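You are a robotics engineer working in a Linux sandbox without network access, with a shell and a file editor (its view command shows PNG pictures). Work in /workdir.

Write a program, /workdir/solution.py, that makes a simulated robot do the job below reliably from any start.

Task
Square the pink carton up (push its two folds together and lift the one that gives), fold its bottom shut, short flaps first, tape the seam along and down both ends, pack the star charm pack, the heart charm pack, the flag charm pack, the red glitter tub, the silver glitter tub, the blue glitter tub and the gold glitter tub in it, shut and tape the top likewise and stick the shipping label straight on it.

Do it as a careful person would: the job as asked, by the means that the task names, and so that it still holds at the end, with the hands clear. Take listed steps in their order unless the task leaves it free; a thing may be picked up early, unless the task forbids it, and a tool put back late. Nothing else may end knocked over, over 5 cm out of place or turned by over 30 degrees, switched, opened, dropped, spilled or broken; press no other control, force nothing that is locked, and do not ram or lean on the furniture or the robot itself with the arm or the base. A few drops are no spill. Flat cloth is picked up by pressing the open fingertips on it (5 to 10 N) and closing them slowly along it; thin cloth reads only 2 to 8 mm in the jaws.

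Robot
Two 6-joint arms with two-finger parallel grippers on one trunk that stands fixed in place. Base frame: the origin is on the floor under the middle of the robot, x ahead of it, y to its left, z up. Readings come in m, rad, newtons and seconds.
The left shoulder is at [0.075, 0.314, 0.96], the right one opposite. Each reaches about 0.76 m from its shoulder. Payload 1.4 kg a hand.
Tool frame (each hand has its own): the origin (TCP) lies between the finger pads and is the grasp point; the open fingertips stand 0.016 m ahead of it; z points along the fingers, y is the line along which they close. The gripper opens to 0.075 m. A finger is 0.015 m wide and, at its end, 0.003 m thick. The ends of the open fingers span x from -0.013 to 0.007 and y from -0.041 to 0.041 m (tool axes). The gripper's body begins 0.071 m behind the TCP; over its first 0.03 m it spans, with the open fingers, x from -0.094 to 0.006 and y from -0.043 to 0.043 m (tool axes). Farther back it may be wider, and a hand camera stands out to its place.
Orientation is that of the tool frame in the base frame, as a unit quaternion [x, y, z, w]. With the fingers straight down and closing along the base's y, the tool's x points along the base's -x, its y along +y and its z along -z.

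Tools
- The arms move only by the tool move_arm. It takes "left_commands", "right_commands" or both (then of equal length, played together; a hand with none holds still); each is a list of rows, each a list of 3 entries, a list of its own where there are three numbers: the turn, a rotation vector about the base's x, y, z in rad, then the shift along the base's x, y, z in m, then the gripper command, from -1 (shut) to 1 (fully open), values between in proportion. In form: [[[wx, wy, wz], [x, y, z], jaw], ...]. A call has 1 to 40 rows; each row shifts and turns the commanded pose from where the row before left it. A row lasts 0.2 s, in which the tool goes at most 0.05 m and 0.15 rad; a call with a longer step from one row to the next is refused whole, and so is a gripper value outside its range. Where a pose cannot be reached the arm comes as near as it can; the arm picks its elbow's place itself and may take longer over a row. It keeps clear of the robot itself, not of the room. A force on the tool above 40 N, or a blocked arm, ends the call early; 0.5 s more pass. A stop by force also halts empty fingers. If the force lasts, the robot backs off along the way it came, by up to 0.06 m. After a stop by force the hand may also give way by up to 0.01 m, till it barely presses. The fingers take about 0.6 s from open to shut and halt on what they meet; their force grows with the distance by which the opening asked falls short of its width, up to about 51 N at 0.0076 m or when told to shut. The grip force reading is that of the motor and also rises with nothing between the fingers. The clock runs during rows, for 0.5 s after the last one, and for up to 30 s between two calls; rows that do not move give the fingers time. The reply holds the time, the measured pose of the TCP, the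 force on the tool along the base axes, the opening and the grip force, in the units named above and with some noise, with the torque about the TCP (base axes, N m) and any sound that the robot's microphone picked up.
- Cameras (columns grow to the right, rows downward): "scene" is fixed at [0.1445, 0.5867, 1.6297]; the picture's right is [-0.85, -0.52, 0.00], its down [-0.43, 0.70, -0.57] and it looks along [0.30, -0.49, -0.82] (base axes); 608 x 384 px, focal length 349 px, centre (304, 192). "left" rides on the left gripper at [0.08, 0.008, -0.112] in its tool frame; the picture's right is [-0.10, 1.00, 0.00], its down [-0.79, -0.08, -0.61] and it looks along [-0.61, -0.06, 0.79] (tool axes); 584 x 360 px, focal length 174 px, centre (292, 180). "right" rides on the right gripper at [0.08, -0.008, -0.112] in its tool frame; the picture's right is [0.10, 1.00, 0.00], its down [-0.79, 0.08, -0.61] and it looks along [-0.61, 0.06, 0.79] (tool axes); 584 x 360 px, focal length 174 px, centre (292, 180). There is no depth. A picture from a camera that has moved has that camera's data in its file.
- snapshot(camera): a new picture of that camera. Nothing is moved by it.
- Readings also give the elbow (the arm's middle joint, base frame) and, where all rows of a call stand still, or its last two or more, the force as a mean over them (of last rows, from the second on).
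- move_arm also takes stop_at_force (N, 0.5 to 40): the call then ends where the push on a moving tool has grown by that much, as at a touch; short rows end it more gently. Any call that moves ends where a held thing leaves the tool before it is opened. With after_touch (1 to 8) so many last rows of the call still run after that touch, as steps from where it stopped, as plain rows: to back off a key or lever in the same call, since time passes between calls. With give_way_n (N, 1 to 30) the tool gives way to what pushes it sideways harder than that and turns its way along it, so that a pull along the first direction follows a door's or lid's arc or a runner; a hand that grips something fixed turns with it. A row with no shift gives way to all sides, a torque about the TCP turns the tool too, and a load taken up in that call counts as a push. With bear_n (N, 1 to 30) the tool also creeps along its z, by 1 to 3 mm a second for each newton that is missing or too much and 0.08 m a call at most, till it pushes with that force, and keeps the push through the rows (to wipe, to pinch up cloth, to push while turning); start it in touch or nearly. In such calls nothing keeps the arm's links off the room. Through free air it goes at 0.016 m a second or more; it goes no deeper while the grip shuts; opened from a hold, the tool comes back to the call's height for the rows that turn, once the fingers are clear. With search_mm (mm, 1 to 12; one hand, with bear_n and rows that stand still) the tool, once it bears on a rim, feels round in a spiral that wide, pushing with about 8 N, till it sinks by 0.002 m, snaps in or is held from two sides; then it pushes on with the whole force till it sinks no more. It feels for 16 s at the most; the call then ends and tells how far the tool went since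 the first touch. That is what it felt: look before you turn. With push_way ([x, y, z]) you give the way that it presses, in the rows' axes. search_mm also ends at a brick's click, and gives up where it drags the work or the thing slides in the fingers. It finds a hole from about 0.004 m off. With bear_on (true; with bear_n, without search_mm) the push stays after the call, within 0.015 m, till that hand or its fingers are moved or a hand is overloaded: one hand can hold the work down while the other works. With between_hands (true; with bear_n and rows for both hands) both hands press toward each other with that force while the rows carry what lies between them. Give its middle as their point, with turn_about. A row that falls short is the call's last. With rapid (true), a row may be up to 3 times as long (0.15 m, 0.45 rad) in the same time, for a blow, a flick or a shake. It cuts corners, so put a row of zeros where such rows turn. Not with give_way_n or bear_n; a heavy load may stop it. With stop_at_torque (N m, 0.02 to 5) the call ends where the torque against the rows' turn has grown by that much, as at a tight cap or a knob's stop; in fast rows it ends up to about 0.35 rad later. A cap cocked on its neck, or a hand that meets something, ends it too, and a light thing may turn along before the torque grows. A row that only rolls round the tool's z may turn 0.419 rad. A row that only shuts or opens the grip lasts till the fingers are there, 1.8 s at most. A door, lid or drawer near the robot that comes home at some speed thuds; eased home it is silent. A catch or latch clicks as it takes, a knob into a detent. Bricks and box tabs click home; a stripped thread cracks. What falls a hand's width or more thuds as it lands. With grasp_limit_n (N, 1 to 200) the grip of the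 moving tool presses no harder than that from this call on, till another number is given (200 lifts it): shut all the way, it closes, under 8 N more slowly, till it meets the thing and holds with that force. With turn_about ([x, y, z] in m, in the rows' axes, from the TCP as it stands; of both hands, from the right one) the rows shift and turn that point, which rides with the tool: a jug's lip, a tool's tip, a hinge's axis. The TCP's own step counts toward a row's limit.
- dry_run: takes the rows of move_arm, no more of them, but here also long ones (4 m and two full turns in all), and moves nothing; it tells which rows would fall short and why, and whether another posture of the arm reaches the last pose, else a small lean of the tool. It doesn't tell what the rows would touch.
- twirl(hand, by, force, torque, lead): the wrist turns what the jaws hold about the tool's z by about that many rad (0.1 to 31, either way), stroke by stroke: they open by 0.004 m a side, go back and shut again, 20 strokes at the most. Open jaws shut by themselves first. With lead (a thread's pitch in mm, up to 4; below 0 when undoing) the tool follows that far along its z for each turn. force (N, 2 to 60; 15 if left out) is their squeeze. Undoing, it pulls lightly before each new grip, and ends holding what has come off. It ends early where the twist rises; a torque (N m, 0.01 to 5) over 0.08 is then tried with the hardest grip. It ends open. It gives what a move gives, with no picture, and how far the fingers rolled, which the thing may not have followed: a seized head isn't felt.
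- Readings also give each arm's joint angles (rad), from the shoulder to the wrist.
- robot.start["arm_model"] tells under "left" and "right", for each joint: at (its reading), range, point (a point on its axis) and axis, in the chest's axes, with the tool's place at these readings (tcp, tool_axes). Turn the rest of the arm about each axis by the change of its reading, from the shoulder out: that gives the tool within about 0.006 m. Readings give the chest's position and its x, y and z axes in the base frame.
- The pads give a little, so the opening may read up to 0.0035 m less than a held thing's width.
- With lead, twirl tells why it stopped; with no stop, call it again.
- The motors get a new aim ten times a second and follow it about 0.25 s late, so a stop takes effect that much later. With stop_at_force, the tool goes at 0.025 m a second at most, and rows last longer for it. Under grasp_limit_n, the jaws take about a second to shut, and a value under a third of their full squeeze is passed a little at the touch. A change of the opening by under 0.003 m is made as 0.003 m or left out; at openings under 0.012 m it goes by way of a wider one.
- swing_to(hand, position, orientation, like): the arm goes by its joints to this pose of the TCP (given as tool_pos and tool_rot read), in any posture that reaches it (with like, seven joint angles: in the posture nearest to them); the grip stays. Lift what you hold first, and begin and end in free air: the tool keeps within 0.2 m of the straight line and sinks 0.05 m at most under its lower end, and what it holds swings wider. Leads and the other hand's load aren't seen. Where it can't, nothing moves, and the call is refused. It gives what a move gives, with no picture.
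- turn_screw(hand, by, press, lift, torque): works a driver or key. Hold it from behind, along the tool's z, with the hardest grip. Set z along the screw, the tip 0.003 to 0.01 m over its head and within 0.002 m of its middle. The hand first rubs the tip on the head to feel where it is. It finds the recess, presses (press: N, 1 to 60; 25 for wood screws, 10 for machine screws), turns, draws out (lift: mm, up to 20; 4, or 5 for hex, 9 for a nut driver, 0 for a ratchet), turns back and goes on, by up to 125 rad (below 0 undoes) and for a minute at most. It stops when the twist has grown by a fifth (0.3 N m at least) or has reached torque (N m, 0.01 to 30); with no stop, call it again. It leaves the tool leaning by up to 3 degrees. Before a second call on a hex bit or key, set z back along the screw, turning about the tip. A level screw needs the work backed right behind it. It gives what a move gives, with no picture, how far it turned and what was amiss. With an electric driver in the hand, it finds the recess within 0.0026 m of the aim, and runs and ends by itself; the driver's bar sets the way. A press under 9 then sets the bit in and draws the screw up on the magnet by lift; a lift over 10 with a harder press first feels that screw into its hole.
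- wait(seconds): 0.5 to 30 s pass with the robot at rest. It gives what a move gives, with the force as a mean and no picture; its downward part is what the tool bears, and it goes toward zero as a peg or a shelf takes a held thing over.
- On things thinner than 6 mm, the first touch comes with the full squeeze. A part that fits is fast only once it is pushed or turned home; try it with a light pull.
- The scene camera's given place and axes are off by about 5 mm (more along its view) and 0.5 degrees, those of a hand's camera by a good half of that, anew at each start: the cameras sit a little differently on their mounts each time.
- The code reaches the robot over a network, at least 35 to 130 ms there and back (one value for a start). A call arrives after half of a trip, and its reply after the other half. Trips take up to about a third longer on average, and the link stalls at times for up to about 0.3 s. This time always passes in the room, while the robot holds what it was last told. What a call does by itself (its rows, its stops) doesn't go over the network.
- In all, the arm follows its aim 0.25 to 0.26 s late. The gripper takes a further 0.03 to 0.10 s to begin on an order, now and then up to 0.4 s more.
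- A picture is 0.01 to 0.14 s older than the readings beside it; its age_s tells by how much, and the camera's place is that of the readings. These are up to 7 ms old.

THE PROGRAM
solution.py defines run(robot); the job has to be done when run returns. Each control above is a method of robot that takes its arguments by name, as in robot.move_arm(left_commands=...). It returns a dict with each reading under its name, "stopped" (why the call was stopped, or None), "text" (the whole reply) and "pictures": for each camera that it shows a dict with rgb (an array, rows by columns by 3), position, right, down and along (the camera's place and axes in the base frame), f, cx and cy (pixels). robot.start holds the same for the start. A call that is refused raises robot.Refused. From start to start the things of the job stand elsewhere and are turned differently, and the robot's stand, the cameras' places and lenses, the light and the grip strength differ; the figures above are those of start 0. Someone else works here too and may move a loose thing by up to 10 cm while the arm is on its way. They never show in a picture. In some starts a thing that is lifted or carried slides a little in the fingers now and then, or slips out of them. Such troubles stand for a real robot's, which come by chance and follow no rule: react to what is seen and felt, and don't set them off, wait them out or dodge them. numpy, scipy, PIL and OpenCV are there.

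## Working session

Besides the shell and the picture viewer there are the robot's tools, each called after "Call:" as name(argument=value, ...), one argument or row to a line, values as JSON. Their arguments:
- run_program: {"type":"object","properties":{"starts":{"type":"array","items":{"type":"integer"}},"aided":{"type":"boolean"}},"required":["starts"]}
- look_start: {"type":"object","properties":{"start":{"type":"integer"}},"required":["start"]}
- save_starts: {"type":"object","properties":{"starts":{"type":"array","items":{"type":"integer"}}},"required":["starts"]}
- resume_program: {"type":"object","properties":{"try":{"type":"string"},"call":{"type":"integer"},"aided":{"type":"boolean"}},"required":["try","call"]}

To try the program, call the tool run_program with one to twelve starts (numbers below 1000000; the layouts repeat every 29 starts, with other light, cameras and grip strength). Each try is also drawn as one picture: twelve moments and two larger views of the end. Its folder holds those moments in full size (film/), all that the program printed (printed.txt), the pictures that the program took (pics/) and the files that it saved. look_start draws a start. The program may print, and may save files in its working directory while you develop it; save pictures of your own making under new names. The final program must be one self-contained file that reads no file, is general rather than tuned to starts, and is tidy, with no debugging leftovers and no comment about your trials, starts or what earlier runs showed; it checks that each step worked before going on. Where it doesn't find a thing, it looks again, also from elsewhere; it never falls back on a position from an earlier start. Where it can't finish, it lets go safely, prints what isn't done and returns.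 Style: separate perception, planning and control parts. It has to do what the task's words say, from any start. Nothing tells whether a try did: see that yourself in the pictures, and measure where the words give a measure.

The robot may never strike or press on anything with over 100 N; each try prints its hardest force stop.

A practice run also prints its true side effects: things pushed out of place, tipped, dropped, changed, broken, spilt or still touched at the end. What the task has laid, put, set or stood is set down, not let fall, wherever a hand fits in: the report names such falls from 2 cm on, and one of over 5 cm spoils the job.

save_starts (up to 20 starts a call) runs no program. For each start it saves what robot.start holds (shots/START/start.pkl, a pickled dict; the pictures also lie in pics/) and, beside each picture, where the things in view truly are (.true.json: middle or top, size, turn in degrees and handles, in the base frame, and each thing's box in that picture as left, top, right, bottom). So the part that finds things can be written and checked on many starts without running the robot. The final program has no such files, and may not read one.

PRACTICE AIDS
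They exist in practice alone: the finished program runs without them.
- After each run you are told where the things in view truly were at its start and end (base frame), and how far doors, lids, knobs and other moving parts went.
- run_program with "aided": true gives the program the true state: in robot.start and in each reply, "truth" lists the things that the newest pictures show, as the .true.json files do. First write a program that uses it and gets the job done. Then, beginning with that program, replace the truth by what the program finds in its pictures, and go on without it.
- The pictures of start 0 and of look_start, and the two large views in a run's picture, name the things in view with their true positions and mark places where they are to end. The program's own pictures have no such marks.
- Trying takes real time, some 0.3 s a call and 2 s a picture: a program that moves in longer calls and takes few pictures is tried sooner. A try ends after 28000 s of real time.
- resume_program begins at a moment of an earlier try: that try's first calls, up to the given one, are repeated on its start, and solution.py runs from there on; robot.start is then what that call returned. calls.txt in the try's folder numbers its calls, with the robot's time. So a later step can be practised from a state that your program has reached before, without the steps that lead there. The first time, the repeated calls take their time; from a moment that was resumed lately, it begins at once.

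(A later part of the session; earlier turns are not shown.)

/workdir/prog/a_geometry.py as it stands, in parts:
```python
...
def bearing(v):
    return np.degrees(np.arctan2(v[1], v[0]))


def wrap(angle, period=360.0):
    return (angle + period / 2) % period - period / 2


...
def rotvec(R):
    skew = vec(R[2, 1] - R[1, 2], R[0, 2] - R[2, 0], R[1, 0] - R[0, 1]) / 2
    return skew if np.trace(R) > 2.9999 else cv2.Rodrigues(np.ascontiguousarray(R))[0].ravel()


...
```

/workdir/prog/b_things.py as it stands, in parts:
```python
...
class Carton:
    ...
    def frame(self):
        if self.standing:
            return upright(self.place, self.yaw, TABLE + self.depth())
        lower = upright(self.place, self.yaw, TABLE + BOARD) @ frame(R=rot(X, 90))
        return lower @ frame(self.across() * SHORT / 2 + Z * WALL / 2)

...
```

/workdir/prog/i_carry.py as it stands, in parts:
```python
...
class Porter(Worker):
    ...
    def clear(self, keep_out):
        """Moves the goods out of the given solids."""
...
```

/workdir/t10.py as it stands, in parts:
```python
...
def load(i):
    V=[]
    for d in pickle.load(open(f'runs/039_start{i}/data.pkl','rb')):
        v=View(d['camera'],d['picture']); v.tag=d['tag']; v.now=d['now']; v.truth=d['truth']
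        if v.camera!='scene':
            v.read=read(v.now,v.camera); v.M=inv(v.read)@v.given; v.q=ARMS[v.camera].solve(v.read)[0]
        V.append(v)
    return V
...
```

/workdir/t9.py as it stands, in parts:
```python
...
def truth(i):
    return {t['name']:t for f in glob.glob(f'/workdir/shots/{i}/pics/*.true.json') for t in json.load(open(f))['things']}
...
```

```bash
cd /workdir; ls runs | tail -20; cat runs/046_start10/printed.txt | cut -c1-260 | tail -50
```

```text
039_start1
039_start10
039_start14
039_start19
039_start20
039_start24
039_start28
039_start4
039_start6
039_start7
039_start8
040_start10
040_start19
040_start6
041_start10
042_start10
043_start10
044_start10
045_start10
046_start10
   gun [1] (429,-641,769) y25 d(1,-1,0)(0,0,-1) a0.54 n53 err(2,1,0) -1.0
[352] descend:23 r(380,-680,788) e(-3,1,0) F(-1,0,2) w60 | C(548,-75,866) y149 t90 bbf=44 fbf=52 lbf=89 rbf=88 rw=88
[354] descend:24 r(386,-680,769) e(0,-1,1) F(-1,0,4) w60 | C(548,-75,866) y149 t90 bbf=44 fbf=52 lbf=89 rbf=88 rw=88
[355] descend:25 r(387,-681,764) e(0,-1,1) F(-2,-2,4) w60 | C(548,-75,866) y149 t90 bbf=44 fbf=52 lbf=89 rbf=88 rw=88
[357] grip:28 r(388,-680,763) e(2,0,0) F(0,-6,4) w22 | C(548,-75,866) y149 t90 bbf=44 fbf=52 lbf=89 rbf=88 rw=88
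[358] take:141 r(388,-684,792) e(1,-4,-11) F(1,-1,-6) w22 G(-2,-2,0) R(326,-385,-122) | C(548,-75,866) y149 t90 bbf=44 fbf=52 lbf=89 rbf=88 rw=88
   gun [2, 3, 4] (651,-232,1066) y-69 d(2,0,2)(0,-10,-1) a0.66 n71 err(1,3,-2) -27.2
   carton [5, 6] (505,-140) y-32 l1 f(54,43,88,87) a0.87 n157 err(-1,-1,1) -1.0 | C(548,-75,866) y149 t90 bbf=44 bw=92 fbf=52 lbf=89 lw=88 rbf=88 rw=88
[372] hold_shut:156 l(436,-96,983) e(-2,2,-5) F(6,-7,2) w75 G(1,3,-3) R(157,-26,-2) | C(548,-75,866) y149 t90 bbf=44 bw=92 fbf=52 lbf=89 rbf=88 rw=88
[374] hold_shut:159 l(439,-98,968) e(1,0,-1) F(-3,2,0) w63 G(1,3,-3) R(157,-27,-3) | C(548,-75,866) y149 t90 bbf=54 bw=92 fbf=55 lbf=89 rbf=89 rw=88
[375] hold_shut:159 l(439,-100,959) e(1,-2,1) F(1,-3,6) w50 G(1,3,-3) R(157,-27,-3) | C(550,-72,866) y148 t90 bbf=63 bw=92 fbf=68 lbf=89 rbf=89 rw=88
[376] hold_shut:159 l(439,-99,946) e(1,-1,-1) F(2,-4,8) w41 G(1,3,-2) R(157,-27,-3) | C(550,-73,866) y148 t90 bbf=79 bw=92 fbf=80 lbf=89 rbf=89 rw=88
[377] hold_shut:159 l(439,-99,936) e(1,-1,1) F(2,-1,10) w38 G(1,3,-2) R(157,-27,-3) | C(550,-73,866) y148 t90 bbf=90 bw=92 fbf=89 lbf=90 rbf=90 rw=88
[379] tape:36 r(610,-210,1056) e(0,-3,-12) F(8,-1,-3) w22 G(-2,4,-3) R(134,-9,-65) | C(550,-73,866) y148 t90 bbf=90 bw=92 fbf=89 lbf=90 rbf=90 rw=88
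[380] roll:21 r(597,-197,1068) e(0,2,0) F(9,-4,-3) w22 G(2,3,0) R(123,3,-52) | C(549,-70,866) y149 t90 bbf=90 bw=92 fbf=90 lbf=90 rbf=90 rw=88
[382] roll:21 r(597,-197,1069) e(0,2,1) F(10,-1,-3) w22 G(3,3,0) R(123,4,-51) | C(549,-70,867) y149 t90 bbf=90 bw=92 fbf=90 lbf=90 rbf=90 rw=88
[383] roll:21 r(593,-192,1094) e(2,2,3) F(4,-2,-6) w22 G(3,3,0) R(123,6,-26) | C(549,-70,867) y149 t90 bbf=90 bw=92 fbf=90 lbf=90 rbf=90 rw=88
[384] roll:21 r(585,-189,1115) e(0,2,2) F(4,-2,-8) w22 G(3,3,0) R(121,5,-4) | C(548,-69,867) y149 t90 bbf=90 bw=92 fbf=90 lbf=90 rbf=90 rw=88
[386] roll:21 r(577,-184,1124) e(-1,3,-1) F(2,-1,-5) w22 G(3,4,0) R(115,2,6) | C(548,-69,866) y149 t90 bbf=90 bw=92 fbf=90 lbf=90 rbf=90 rw=88
[387] roll:21 r(560,-177,1126) e(-1,-1,-4) F(6,0,1) w22 G(2,4,-1) R(102,-4,8) | C(548,-69,866) y149 t90 bbf=90 bw=92 fbf=90 lbf=90 rbf=90 rw=88
[389] roll:21 r(532,-158,1125) e(1,0,-1) F(5,-1,2) w22 G(2,4,-2) R(73,-1,8) | C(548,-69,866) y149 t90 bbf=90 bw=92 fbf=90 lbf=90 rbf=90 rw=88
[390] roll:21 r(500,-138,1124) e(0,0,-1) F(4,0,2) w22 G(2,4,-2) R(39,1,8) | C(548,-69,866) y149 t90 bbf=90 bw=92 fbf=90 lbf=90 rbf=90 rw=88
TROUBLE tape the bottom : no tape came off the roll @ ['tape:38', 'expect:18']
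C(548,-69,866) y149 t90 bbf=90 bw=92 fbf=90 lbf=90 rbf=90 rw=88
                                                                                                                                                                                                                                                                    
```

```bash
cd /workdir && ls runs/046_start10 runs/046_start10/pics runs/046_start10/film | head -100; cat runs/033_start10/printed.txt | cut -c1-250 | head -50
```

```text
runs/046_start10:
calls.txt
film
film.png
fit005.pkl
pics
printed.txt
solution.py
v001.pkl
v002.pkl
v003.pkl
v004.pkl
v005.pkl
v006.pkl

runs/046_start10/film:
00_277s.png
01_309s.png
02_353s.png
03_355s.png
04_368s.png
05_373s.png
06_376s.png
07_379s.png
08_383s.png
09_386s.png
10_390s.png
11_391s.png

runs/046_start10/pics:
336_right.json
336_right.png
338_scene.json
338_scene.png
340_scene.json
340_scene.png
342_scene.json
342_scene.png
344_scene.json
344_scene.png
346_scene.json
346_scene.png
349_scene.json
349_scene.png
350_left.json
350_left.png
351_right.json
351_right.png
353_scene.json
353_scene.png
354_left.json
354_left.png
357_scene.json
357_scene.png
359_scene.json
359_scene.png
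361_scene.json
361_scene.png
363_scene.json
363_scene.png
365_scene.json
365_scene.png
367_scene.json
367_scene.png
369_scene.json
369_scene.png
371_scene.json
371_scene.png
373_scene.json
373_scene.png
375_scene.json
375_scene.png
377_scene.json
377_scene.png
379_scene.json
379_scene.png
381_scene.json
381_scene.png
383_scene.json
383_scene.png
384_scene.json
384_scene.pngcat: runs/033_start10/printed.txt: No such file or directory
```

```bash
cd /workdir && grep -n "def tape" -A48 src/exp3.py | head -120
```

```text
(no output)
```

```bash
cd /workdir && ls runs | head -70 | tr '\n' ' '; grep -n "def .*tape" src/*.py; cat runs/033*/printed.txt | cut -c1-250 | head -50
```

```text
003_start0 004_start0 005_start9 006_start10 006_start39 006_start6 007_start35 007_start6 007_start64 008_start35 008_start6 009_start10 009_start39 009_start68 009_start97 010_start10 010_start39 011_start10 012_start39 013_start39 014_start39 015_start6 016_start6 017_start6 018_start6 019_start6 020_start6 021_start6 022_start6 023_start6 024_start6 025_start6 026_start6 027_start6 028_start6 029_start6 030_start6 031_start6 032_start6 033_start6 034_start6 035_start6 036_start6 037_start6 038_start6 039_start0 039_start1 039_start10 039_start14 039_start19 039_start20 039_start24 039_start28 039_start4 039_start6 039_start7 039_start8 040_start10 040_start19 040_start6 041_start10 042_start10 043_start10 044_start10 045_start10 046_start10 resumed True
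{'c': array([ 0.3947, -0.1418]), 'yaw': -1.0, 'shear': 2.299999999999997, 'rim': 0.917}
[234.6] p0     l(336,-134,931) e(-3,3,-5) F(-1,1,4) T(0.5,1.8,2.4,1.0,-0.2,0.2) r(487,-134,1128) e(-2,1,1) F(8,-2,-2) T(-0.1,-0.7,0.1,0.3,-0.7,0.2) | C[0.392, -0.066, 0.866] y179 t90 bbf=90 bw=89 fbf=89 rbf=90 rw=91
      gun est [ 0.52  -0.143  1.075] true [0.519, -0.14, 1.078] 13.0 94 roller [115.   1.   6.]
[235.4] p1     l(336,-134,931) e(-3,3,-5) F(-1,2,6) T(0.5,1.8,2.4,1.0,-0.2,0.2) r(487,-135,1130) e(0,0,-1) F(0,1,-2) T(0.1,-2.8,4.1,-0.1,-0.3,0.1) | C[0.392, -0.066, 0.866] y179 t90 bbf=90 bw=89 fbf=89 rbf=90 rw=91
      gun est [ 0.519 -0.144  1.077] true [0.517, -0.14, 1.08] 13.0 94 roller [112.   0.   7.]
[236.2] p2     l(336,-134,931) e(-3,3,-5) F(0,0,5) T(0.5,1.8,2.4,1.0,-0.2,0.2) r(485,-136,1129) e(2,0,-4) F(8,-2,-1) T(0.4,-6.0,6.2,-0.4,-0.2,0.1) | C[0.392, -0.066, 0.866] y179 t90 bbf=90 bw=89 fbf=89 rbf=90 rw=91
      gun est [ 0.518 -0.145  1.076] true [0.516, -0.14, 1.079] 12.0 93 roller [114.  -1.   7.]
[237.0] p3     l(336,-134,931) e(-3,3,-5) F(0,1,6) T(0.5,1.8,2.4,1.0,-0.2,0.2) r(482,-135,1126) e(3,0,-8) F(7,-3,-2) T(0.1,-6.0,4.5,-0.5,-0.4,0.0) | C[0.392, -0.066, 0.866] y179 t90 bbf=90 bw=89 fbf=89 rbf=90 rw=91
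      gun est [ 0.517 -0.146  1.075] true [0.515, -0.142, 1.077] 7.0 92 roller [117.  -6.   5.]
     {'heard': 'rip'}
[238.4] p4     l(336,-134,931) e(-3,3,-5) F(0,0,5) T(0.8,1.0,3.9,0.9,-0.1,0.1) r(441,-135,1129) e(0,0,-2) F(6,-2,0) T(-0.1,-1.6,1.6,-0.3,-0.3,0.1) | C[0.392, -0.066, 0.866] y179 t90 bbf=90 bw=89 fbf=89 rbf=90 rw=91
      gun est [ 0.479 -0.144  1.08 ] true [0.476, -0.141, 1.081] 7.0 93 roller [90. -3. 10.]
     {'heard': 'rip'}
[239.6] p5     l(336,-134,931) e(-3,3,-5) F(1,2,5) T(0.8,1.0,3.8,1.0,-0.1,0.1) r(417,-134,1129) e(1,0,-2) F(4,-2,2) T(0.2,-0.4,-1.4,0.1,-0.2,0.0) | C[0.392, -0.066, 0.866] y179 t90 bbf=90 bw=89 fbf=89 rbf=90 rw=91
      gun est [ 0.456 -0.144  1.08 ] true [0.452, -0.14, 1.081] 8.0 93 roller [67. -2. 10.]
[240.8] p6     l(335,-134,931) e(-4,3,-5) F(0,0,7) T(0.2,1.5,3.1,1.0,-0.2,0.2) r(396,-134,1130) e(4,0,-1) F(10,-1,0) T(-0.1,-2.8,3.2,0.4,-0.2,0.1) | C[0.392, -0.067, 0.867] y179 t90 bbf=90 bw=89 fbf=89 rbf=90 rw=91
      gun est [ 0.436 -0.143  1.082] true [0.433, -0.142, 1.083] 7.0 93 roller [53. -3. 13.]
     {'heard': 'rip'}
[243.5] off    l(320,-57,965) e(1,-1,-1) F(2,-4,1) T(-0.5,-2.8,2.6,-0.1,-0.1,-0.1) r(392,-134,1129) e(0,0,-2) F(4,-3,1) T(0.0,-0.2,0.1,-0.0,-0.2,0.1) | C[0.388, -0.066, 0.866] y179 t90 bbf=90 fbf=89 ftf=6 rbf=90 rw=91
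[245.1] look   l(471,-54,996) e(2,2,1) F(-4,2,0) T(-0.4,4.5,-6.8,0.4,-0.4,-0.2) r(392,-134,1129) e(0,0,-2) F(4,-2,1) T(0.0,0.2,-0.5,0.0,-0.2,0.0) | C[0.388, -0.066, 0.866] y179 t90 bbf=90 bw=89 fbf=89 ftf=6 lbf=90 lw=91 rbf=90
     {'heard': 'rip'}
[247.2] q0     r(337,-132,1123) e(-2,0,0) F(1,-1,1) T(-0.5,2.1,-1.6,0.4,-0.1,0.0) | C[0.388, -0.065, 0.866] y179 t90 bbf=90 bw=89 fbf=89 ftf=7 lbf=90 lw=91 rbf=90
      gun est [ 0.382 -0.141  1.08 ] true [0.377, -0.14, 1.079] 7.0 93 roller [14. -0. 12.]
     {'heard': 'rip, rip'}
[249.2] q1     r(280,-132,1108) e(0,-1,1) F(3,-1,0) T(0.7,1.5,0.8,0.3,-0.1,0.3) | C[0.388, -0.065, 0.866] y179 t90 bbf=90 bw=89 fbf=89 ftf=7 lbf=90 lw=91 rbf=90 rw=91
      gun est [ 0.332 -0.142  1.074] true [0.327, -0.139, 1.071] 5.0 93 roller [-8. -1. 15.]
     {'heard': 'rip'}
[251.1] q2     r(230,-131,1092) e(0,0,0) F(1,-2,2) T(0.8,0.5,1.2,0.4,0.0,0.5) | C[0.388, -0.065, 0.866] y179 t90 bbf=90 bw=89 fbf=89 ftf=7 lbf=90 lw=91 rbf=90 rw=91
      gun est [ 0.287 -0.14   1.066] true [0.283, -0.139, 1.061] 5.0 92 roller [-33.  -0.  16.]
     {'heard': 'rip'}
[252.9] q3     r(190,-131,1078) e(2,0,0) F(-1,1,0) T(1.3,-2.6,1.5,0.6,0.1,0.5) | C[0.388, -0.065, 0.866] y179 t90 bbf=90 bw=89 fbf=89 ftf=7 lbf=90 lw=91 rbf=90 rw=91
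      gun est [ 0.249 -0.14   1.058] true [0.245, -0.139, 1.052] 4.0 92 roller [-57.  -0.  16.]
     {'heard': 'rip'}
[254.1] q4     r(166,-130,1079) e(3,0,2) F(1,0,2) T(1.2,-4.3,3.5,0.7,-0.0,0.4) | C[0.388, -0.065, 0.866] y179 t90 bbf=90 bw=89 fbf=89 ftf=7 lbf=90 lw=91 rbf=90 rw=91
      gun est [ 0.224 -0.139  1.059] true [0.222, -0.139, 1.052] 4.0 92 roller [-83.  -1.  16.]
     {'heard': 'rip'}
[255.3] q5     r(138,-128,1077) e(0,1,0) F(1,-1,2) T(-4.0,1.3,-0.1,1.1,-0.2,0.2) | C[0.388, -0.065, 0.866] y179 t90 bbf=90 bw=89 fbf=89 ftf=7 lbf=90 lw=91 rbf=90 rw=91
      gun est [ 0.197 -0.137  1.058] true [0.197, -0.137, 1.05] 4.0 92 roller [-109.    1.   17.]
                                                                                                                                                                                                                                                          
```

View /workdir/runs/046_start10/film.png

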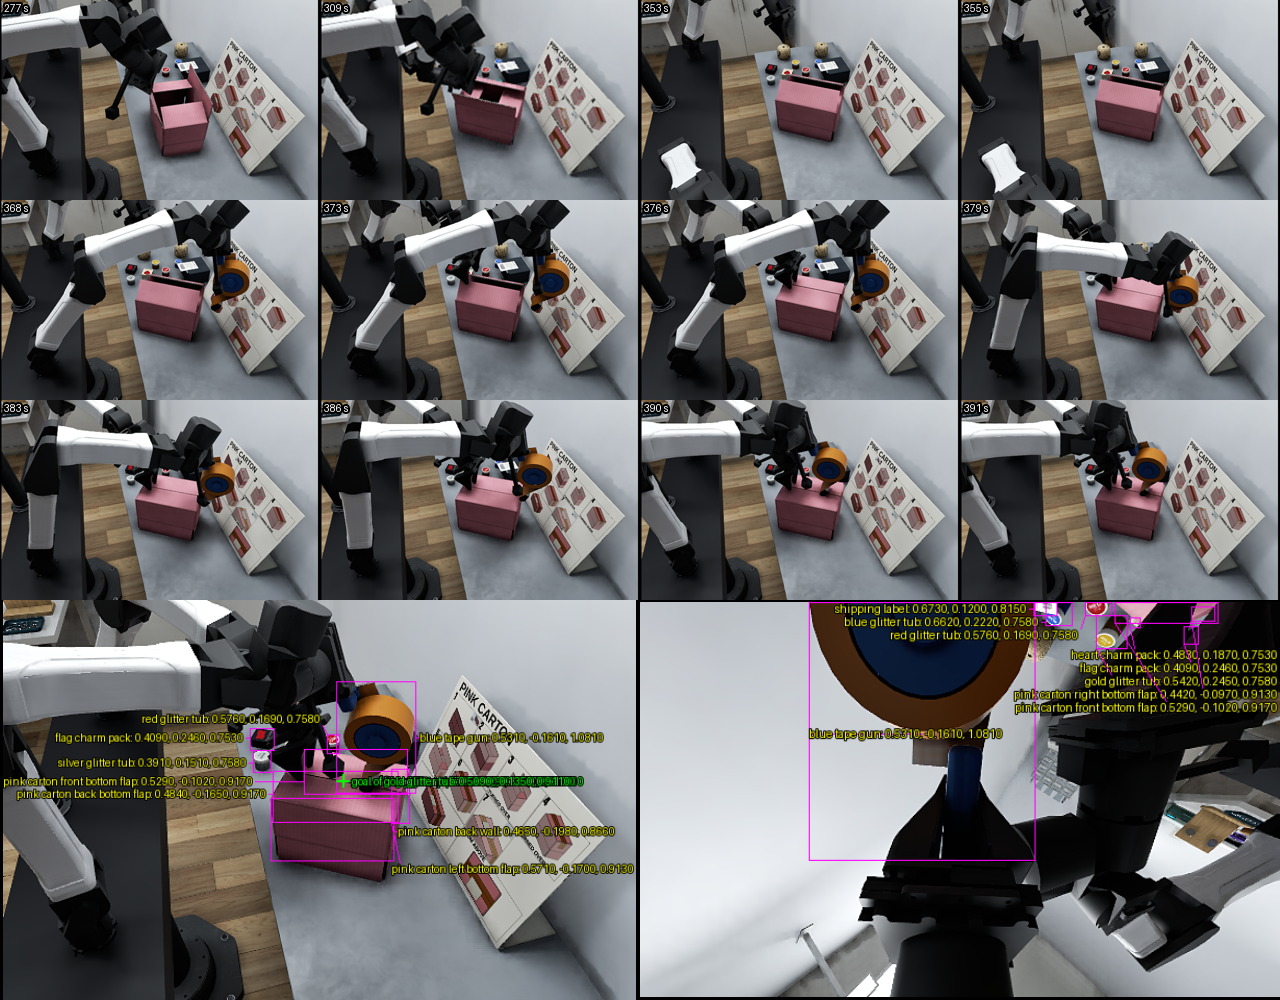

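```bash
cd /workdir && python3 -c "
from PIL import Image
import glob
a=Image.open('runs/046_start10/pics/336_right.png').convert('RGB');b=Image.open('runs/046_start10/pics/351_right.png').convert('RGB')
c=Image.open('runs/046_start10/film/11_391s.png').convert('RGB').crop((330,60,560,290)).resize((690,690),Image.LANCZOS)
d=Image.open('runs/046_start10/pics/349_scene.png').convert('RGB')
print(a.size,d.size)
W=Image.new('RGB',(1280,1090))
W.paste(a,(0,0));W.paste(b,(600,0));W.paste(c,(0,380));W.paste(d.crop((250,20,450,240)).resize((580,640),Image.LANCZOS),(700,380));W.save('v/a.png')"
```

```text
(584, 360) (608, 384)
```

View /workdir/v/a.png

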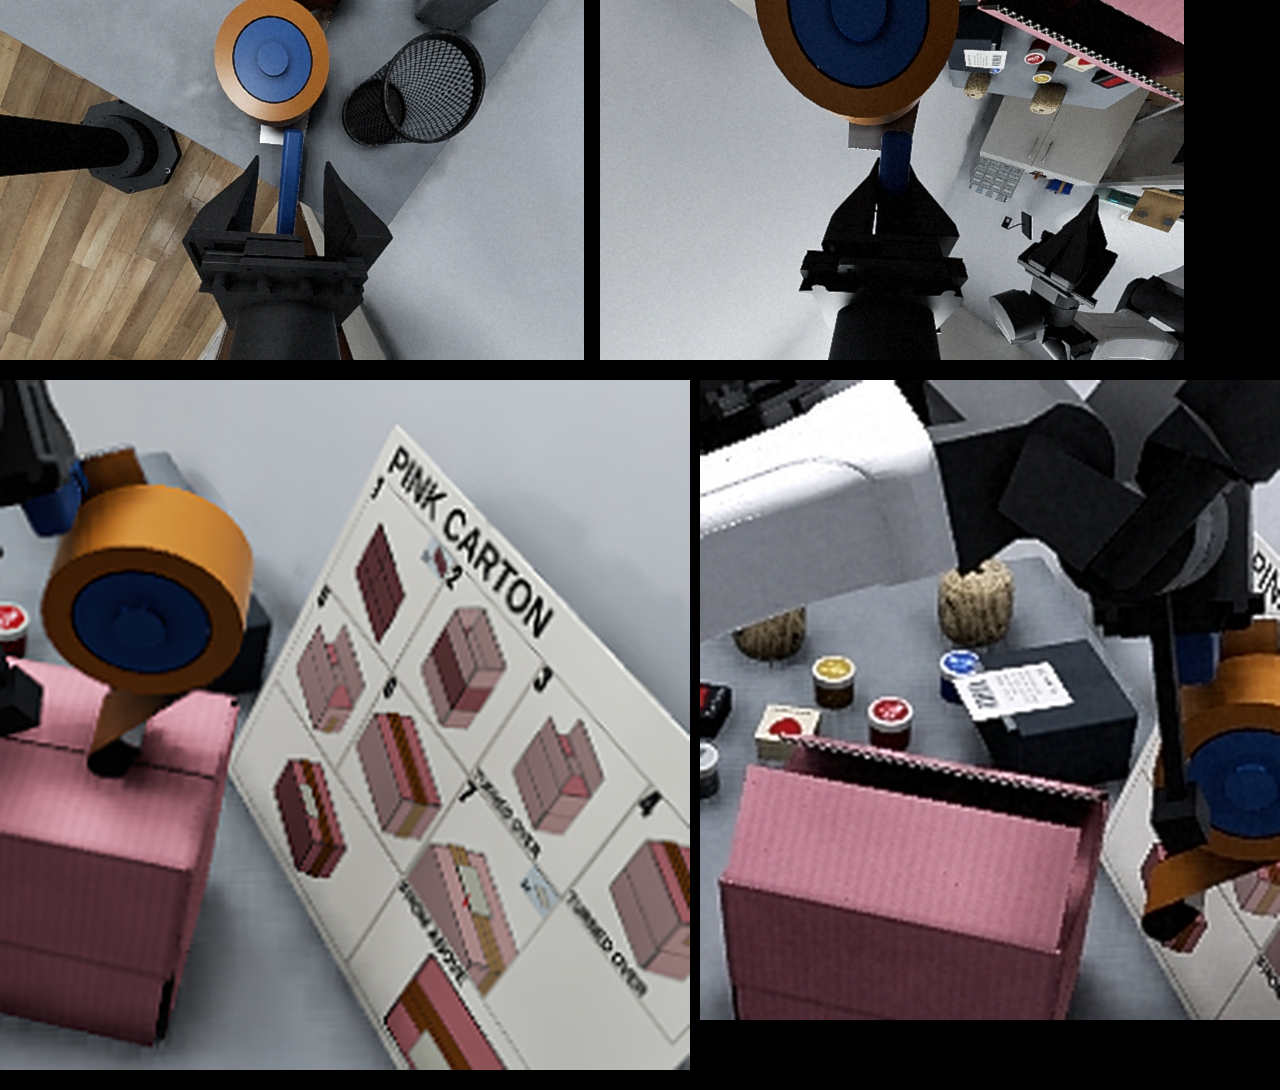

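```bash
cd /workdir && grep -n "def fit_gun" -A28 prog/d_finders.py; grep -n "def gun_grip" -A22 prog/f_poses.py; grep -n "def fit_outline" -B42 -A50 prog/c_sight.py; python3 -c "
import sys,pickle; sys.path.insert(0,'prog')
from z_job import *
for k in (1,2,3,4):
    v=pickle.load(open(f'runs/046_start10/v00{k}.pkl','rb')); print(v.truth.get('blue tape gun'))
"
```

```text
148:def fit_gun(views, guess, held=False):
149-    """The gun's pose, from the outlines of its roll and handle; lying on the table it has but three freedoms."""
150-    prior = spread(0.008, 0.004, 0.008, 0.03, 0.12, 0.03) if held else spread(0.012, 0.012, 1e-4, 1e-4, 1e-4, 0.12)
151-    poses = [view.pose for view in views]
152-    fit = fit_outline(lambda x: (Gun.parts(guess @ twist(x)), poses), np.zeros(6), prior, views, (14, 9, 6, 4, 3))
153-    return guess @ twist(fit.values), fit
154-
155-
156-def find_gun(views, low, high):
157-    """The pose of the gun lying anywhere in an area, and the score of the match."""
158-    roll, score = find_thing(views, ROLL, low, high)
159-    plan = Plan(views, roll.place - 0.22, roll.place + 0.22, Gun.HEIGHT + 0.01, 0.003)
160-    handle = np.array([(x, Gun.HANDLE_Y, 0) for x in np.linspace(-0.14, -0.04, 12)])
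161-    poses = [upright(roll.place, yaw, Gun.HEIGHT) @ frame(-Gun.HUB) for yaw in range(-180, 180, 2)]
162-    pixels = (np.array([apply(G, handle)[:, :2] for G in poses]) - plan.points[0, 0, :2]) / plan.step
163-    blue = sample(cv2.GaussianBlur(plan.layer("blue"), (0, 0), 2), pixels[..., ::-1]).mean(1)
164-    return fit_gun(views, poses[blue.argmax()])[0], min(score, 2 * blue.max())
165-
166-
167-def survey_table(views, known):
168-    """The x of the table's front edge, and boxes round all that stands on it besides the known solids."""
169-    plan = Plan(views, (0.17, -0.95), (0.9, 0.6), TABLE, 0.004)
170-    wood = plan.layer("wood")[:, 70:-70].mean(1)
171-    front = plan.points[np.flatnonzero(wood[:80] > 0.5 * wood.max()).max(), 0, 0] + plan.step
172-    taken = (cv2.blur(plan.layer("not table"), (3, 3)) > 0.4) & (abs(plan.points[..., 0] - front - 0.225) < 0.205)
173-    for solid in known:
174-        taken &= solid.distance(plan.points) > 0.012 + min(0.06, 1.1 * (solid.corners()[:, 2].max() - TABLE))
175-    taken = cv2.morphologyEx(np.uint8(taken), cv2.MORPH_CLOSE, np.ones((3, 3)))
176-    count, labels = cv2.connectedComponents(cv2.morphologyEx(taken, cv2.MORPH_OPEN, np.ones((5, 5))))
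142:def gun_grip(way):
143-    """The tool in the gun's frame: for carrying with a given pitch, or for taping with the camera over the roll."""
144-    return frame((-0.055, Gun.HANDLE_Y, -0.006), pointing(180, -28) if way == "taping" else pointing(0, way))
145-
146-
147-def gun_merit(G, way, scene):
148-    T = G @ gun_grip(way)
149-    return merit("right", [T, hover(T)], scene.solids("table", "gun"), 0.06)
150-
151-
152-def gun_berth(scene, way, taping, keep_out):
153-    """A place to which the gun can be carried in a grip, out of the way, and if asked for, be taken up for taping."""
154-    solids, best = scene.solids("table", "gun") + keep_out, (0.1, None)
155-    dispenser = Solid(upright((scene.front + 0.27, scene.gun[1, 3] - 0.15), 0), (0, -1, 0), (1, 0, 0.1))
156-    for x, y, yaw in itertools.product(np.arange(0.03, 0.2, 0.02), np.arange(-0.8, -0.42, 0.02), range(-10, 60, 5)):
157-        G = upright((scene.front + x, y), yaw, Gun.HEIGHT) @ inv(frame(gun_grip(0)[:3, 3] * [1, 1, 0]))
158-        if room("right", G @ gun_grip("taping" if taping else way)) > 0.2:
159-            value = min(clearance(Gun.spheres(G), solids + [dispenser]) / 0.03, 1 - 0.3 * gap(G, scene.gun)[0])
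160-            if value > best[0]:
161-                value *= min(gun_merit(G, grip, scene) for grip in (way, "taping")[:1 + taping])
162-                best = (value, G) if value > best[0] else best
163-    return best[1]
164-
192-                length = np.hypot(*along)
193-                count = min(int(length / spacing + 0.6), 60)
194-                ends += [(a, b)] * count
195-                shares += [(k + 0.5) / count for k in range(count)]
196-                normals += [(along[1] / length, -along[0] / length)] * count if count else []
197-        first += len(part)
198-    if not ends:
199-        return np.zeros((0, 2), int), np.zeros((0, 1)), np.zeros((0, 2))
200-    ends, shares, normals = np.array(ends), np.array(shares)[:, None], np.array(normals)
201-    at, covered = view.pixels(between(corners, ends, shares)), view.silhouette(parts).astype(np.float32)
202-    keep = (sample(view.clear, at) > 0.99) & (sample(covered, at + 1.5 * normals) + sample(covered, at + 4 * normals) < 0.6)
203-    return ends[keep], shares[keep], normals[keep]
204-
205-
206-def between(corners, ends, shares):
207-    return corners[..., ends[:, 0], :] * (1 - shares) + corners[..., ends[:, 1], :] * shares
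208-
209-
210-def find_edges(view, colour, pixels, normals, reach):
211-    """Offsets along the normals to where the colour ends, and which of them were found."""
212-    mask, amount = view.layer(colour)
213-    steps = np.arange(-reach - 3, reach + 3.01, 0.5)
214-    lines = pixels[:, None] + steps[None, :, None] * normals[:, None]
215-    inside, level, clear = sample(mask, lines) > 0.5, sample(amount, lines), sample(view.clear, lines) > 0.99
216-    slope = level[:, 5:-7] - level[:, 7:-5]
217-    fits = inside[:, :-12] & inside[:, 3:-9] & ~inside[:, 12:] & clear[:, :-12] & clear[:, 12:] & (slope > 2.0)
218-    fits &= (slope >= level[:, 4:-8] - level[:, 6:-6]) & (slope >= level[:, 6:-6] - level[:, 8:-4])
219-    score = np.where(fits, np.sqrt(abs(slope)) * np.exp(-0.5 * (steps[6:-6] / (0.7 * reach)) ** 2), 0)
220-    best, rows = score.argmax(1), np.arange(len(pixels))
221-    before, at, after = (level[rows, best + 5 + k] - level[rows, best + 7 + k] for k in (-1, 0, 1))
222-    fine = 0.5 * (before - after) / np.minimum(before - 2 * at + after, -1e-6)
223-    return steps[6:-6][best] + 0.5 * np.clip(fine, -1, 1), score[rows, best] > 0
224-
225-
226-@dataclass
227-class Fit:
228-    values: np.ndarray
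229-    covariance: np.ndarray
230-    agreement: float
231-    count: int
232-
233-
234:def fit_outline(model, start, covariance, views, reaches, wobble=(0.001, 0.002)):
235-    """Fits the values of a model to the outlines in several views, with a Gaussian prior.
236-
237-    model(values) gives the convex parts by colour and the pose of each view's camera. Each camera may also be off by
238-    `wobble` (m, rad) on its own. `agreement` is the share of the visible outline that lies on an edge of its colour.
239-    """
240-    prior = np.linalg.inv(covariance)
241-    own_prior = np.diag(np.repeat(wobble, 3) ** -2.0)
242-    values, own = np.array(start, float), np.zeros((len(views), 6))
243-    for reach in reaches:
244-        tried = [model(values + step) for step in np.vstack([np.zeros(len(values)), 1e-5 * np.eye(len(values))])]
245-        hessian, gradient, systems, seen, met = prior.copy(), prior @ (start - values), [], 0, 0
246-        stacked = {colour: np.array([np.vstack(parts[colour]) for parts, _ in tried]) for colour in tried[0][0]}
247-        for index, view in enumerate(views):
248-            cameras = np.array([poses[index] for _, poses in tried]) @ twist(own[index])
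249-            rows, errors = [np.zeros((0, len(values) + 6))], [np.zeros(0)]
250-            for colour, parts in tried[0][0].items():
251-                ends, shares, normals = outline(view, [apply(inv(cameras[0]), part) for part in parts])
252-                if len(ends):
253-                    points = between((stacked[colour] - cameras[:, None, :3, 3]) @ cameras[:, :3, :3], ends, shares)
254-                    p = points[0]
255-                    offsets, found = find_edges(view, colour, view.pixels(p), normals, reach)
256-                    pull = np.column_stack([normals, -(normals * p[:, :2]).sum(1) / p[:, 2]]) * view.f / p[:, 2:]
257-                    slopes = ((points[1:] - p) * pull).sum(2).T / 1e-5
258-                    rows.append(np.hstack([slopes, -pull, np.cross(pull, p)])[found])
259-                    errors.append(offsets[found])
260-                    seen, met = seen + len(ends), met + (found & (abs(offsets) < 1.6)).sum()
261-            J, error = np.vstack(rows), np.concatenate(errors)
262-            weight = 1 / (1 + (error / (0.3 * reach)) ** 2) / (0.6 + 0.15 * reach) ** 2
263-            H, g = J.T @ (J * weight[:, None]), J.T @ (weight * error)
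264-            solved = np.linalg.solve(H[-6:, -6:] + own_prior, np.column_stack([H[-6:, :-6], g[-6:] - own_prior @ own[index]]))
265-            hessian += H[:-6, :-6] - H[:-6, -6:] @ solved[:, :-1]
266-            gradient += g[:-6] - H[:-6, -6:] @ solved[:, -1]
267-            systems.append(solved)
268-        step = np.linalg.solve(hessian, gradient)
269-        values = values + step
270-        own += np.array([solved[:, -1] - solved[:, :-1] @ step for solved in systems])
271-    return Fit(values, np.linalg.inv(hessian), met / max(seen, 1), int(met))
{'name': 'blue tape gun', 'centre': [0.427, -0.642, 0.769], 'size': [0.307, 0.125, 0.058], 'yaw': 26.0, 'tilt': 0, 'foot_top_z': [0.74, 0.798], 'handles': [[0.35, -0.699, 0.769]]}
{'name': 'blue tape gun', 'centre': [0.65, -0.235, 1.068], 'size': [0.307, 0.125, 0.058], 'yaw': -42.0, 'tilt': 87, 'foot_top_z': [0.903, 1.234], 'handles': [[0.617, -0.209, 1.154]]}
{'name': 'blue tape gun', 'centre': [0.65, -0.235, 1.068], 'size': [0.307, 0.125, 0.058], 'yaw': -42.0, 'tilt': 87, 'foot_top_z': [0.903, 1.234], 'handles': [[0.617, -0.209, 1.153]]}
{'name': 'blue tape gun', 'centre': [0.65, -0.235, 1.068], 'size': [0.307, 0.125, 0.058], 'yaw': -42.0, 'tilt': 87, 'foot_top_z': [0.902, 1.234], 'handles': [[0.617, -0.209, 1.153]]}
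```

```bash
cd /workdir && cat > gt.py <<'E'
import sys,pickle; sys.path.insert(0,'/workdir/prog')
from z_job import *
from scipy.optimize import least_squares
np.set_printoptions(precision=3,suppress=True,linewidth=200)
def true_gun(t,G0):
    def res(w):
        R=G0[:3,:3]@Rotation.from_rotvec(w).as_matrix()
        return np.r_[(R@vec(-0.094,-0.0175,0)-(vec(*t['handles'][0])-t['centre']))*1e3, (np.degrees(np.arccos(R[2,2]))-t['tilt'])*2, wrap(bearing(R[:,0])-t['yaw'])*2*np.hypot(*R[:2,0])]
    r=least_squares(res,np.zeros(3)); return frame(t['centre'],G0[:3,:3]@Rotation.from_rotvec(r.x).as_matrix()),r.fun
def delta(A,B):
    D=inv(A)@B; return np.round(D[:3,3]*1e3,1),np.round(np.degrees(rotvec(D[:3,:3])),1)
E
cat > t30.py <<'E'
from gt import *
V=[pickle.load(open(f'runs/046_start10/v00{k}.pkl','rb')) for k in (2,3,4)]
for v in V: v.rgb=v.rgb.astype(np.float32); v.clear=v.clear.astype(np.float32)
import glob
ck=pickle.load(open(sorted(glob.glob('runs/045_start10/ck_*'))[-1],'rb'))
o=ck['optics']; print([k for k in o.__dict__])
print([k for k in V[2].__dict__])
E
python3 t30.py; sed -n 1,60p prog/d_finders.py; sed -n 1,45p prog/h_eyes.py
```

```text
['given', 'biases', 'scene']
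['camera', 'given', 'pose', 'rgb', 'f', 'centre', 'clear', 'layers', 'truth', 'step', 'index']
from c_sight import *
from scipy.linalg import block_diag

# ---------------------------------------------------------------------------------------------------------------------
# Perception: calibrating the arms on the flat carton, and finding the things of the job
# ---------------------------------------------------------------------------------------------------------------------


def spread(*deviations):
    return np.diag(np.hstack(deviations) ** 2)


class Optics:
    """Knows where the cameras truly are, and turns pictures into views."""

    # The readings are close to the truth in the middle of the work space; most of their error is in the wrist.
    MIDDLE = vec(0.05, 0.62, 1.52, 0.98, 1.53, 0.2)
    OFFSETS, OFFSET_SPREAD = vec(0, 0.009, 0.006, 0, 0, 0), vec(0.01, 0.007, 0.009, 0.045, 0.03, 0.045)

    def __init__(self, pictures, tools):
        self.given = {hand: inv(tools[hand]) @ camera_pose(pictures[hand]) for hand in HANDS}
        self.biases = {hand: self.bias(hand, np.r_[self.OFFSETS, np.zeros(9)]) for hand in HANDS}
        self.scene = np.eye(4)

    def bias(self, hand, values):
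        arm = ARMS[hand]
        error = arm.pose(self.MIDDLE + values[:6] + arm.sag(self.MIDDLE))[:3, 3] - arm.pose(self.MIDDLE)[:3, 3]
        return Bias(arm, self.given[hand] @ twist(values[9:]), values[:6], values[6:9] - error)

    def view(self, camera, picture, opening, arms):
        """`arms` are spheres round those parts of the robot that may be in the way."""
        view = View(camera, picture)
        self.place(view)
        view.hide_balls(arms)
        if camera in HANDS:
            view.hide(hand_parts(opening), view.pose @ inv(self.biases[camera].mount))
        return view

    def place(self, view):
        if view.camera in HANDS:
            bias = self.biases[view.camera]
            view.pose = bias.true(view.given @ inv(self.given[view.camera])) @ bias.mount
        else:
            view.pose = view.given @ self.scene

    def fit_mount(self, hand, views):
        """The camera's place on the tool, from the outline of the open fingers."""
        bare = [view.above_row(205) for view in views if view.camera == hand]
        fingers = {"black": finger_parts(0.075)}
        return fit_outline(lambda x: (fingers, [self.given[hand] @ twist(x)] * len(bare)), np.zeros(6),
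                           spread([0.003] * 3, [0.004] * 3), bare, (14, 7, 3, 2), (1e-5, 1e-5))

    def calibrate(self, views, carton):
        """Fits the errors of both arms and all cameras to many views of the flat carton."""
        start = [*carton.place, np.radians(carton.yaw), *np.zeros(6)]
        priors = [spread(0.02, 0.02, 0.05, 0.005, 0.005, 0.008, [0.009] * 3)]
        for hand in HANDS:
            mount = self.fit_mount(hand, views)
            start += [*self.OFFSETS, 0, 0, 0, *mount.values]
            priors += [spread(self.OFFSET_SPREAD, [0.0025] * 3), mount.covariance + spread([0.001] * 3, [0.005] * 3)]
from g_rig import *

# ---------------------------------------------------------------------------------------------------------------------
# Looking: moving the cameras to where they can see, and keeping the scene up to date
# ---------------------------------------------------------------------------------------------------------------------

GOODS_AREA, LABEL_AREA, GUN_AREA = ((0.22, -0.35), (0.8, 0.45)), ((0.45, -0.2), (0.85, 0.35)), ((0.25, -0.85), (0.78, -0.25))


class Eyes:
    def __init__(self, rig, optics):
        self.rig, self.optics, self.scene = rig, optics, None

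    def view(self, camera, hide_loads=True):
        arms = np.vstack([self.rig.spheres(hand, hide_loads) for hand in HANDS if hand != camera])
        return self.optics.view(camera, self.rig.snapshot(camera), self.rig.opening(camera) if camera in HANDS else 0, arms)

    def tour(self, hand, poses, solids):
        views = []
        for T in poses:
            self.rig.travel({hand: T}, solids, OPEN)
            views.append(self.view(hand))
        self.rig.travel({hand: REST[hand]}, solids)
        return views

    def survey(self):
        """Calibrates the arms on the flat carton and finds everything."""
        self.rig.travel(REST, UNSURVEYED, OPEN)
        views = [self.view("scene")]
        for hand, above in zip(HANDS, (OVER_GOODS, OVER_GUN)):
            views += self.tour(hand, [ARMS[hand].pose(vec(*q)) for q in CALIBRATION[hand]] + above, UNSURVEYED)
        guess = search_carton(views[:1], Carton(vec(0.45, -0.18), -90, 88, standing=False), 0.18, 30)
        carton, agreement = self.optics.calibrate(views, fit_carton(views[:1], guess, 0, 0)[0])
        expect(agreement > 0.7, "the flat carton is not found")
        self.rig.set_biases(self.optics.biases)
        gun, score = find_gun(views, *GUN_AREA)
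        expect(score > 0.5, "the tape gun is not found")
        label, score = find_thing(views, LABEL, *LABEL_AREA)
        expect(score > 0.5, "the shipping label is not found")
        goods = find_goods(views, GOODS, *GOODS_AREA, [label.place])
        known = [carton.solid(), *Gun.solids(gun), *feeder(label), *(thing.solid() for thing in goods.values())]
        front, clutter = survey_table(views, known)
        self.scene = Scene(carton, goods, gun, label, front, clutter + feeder(label))
        return self.scene
```

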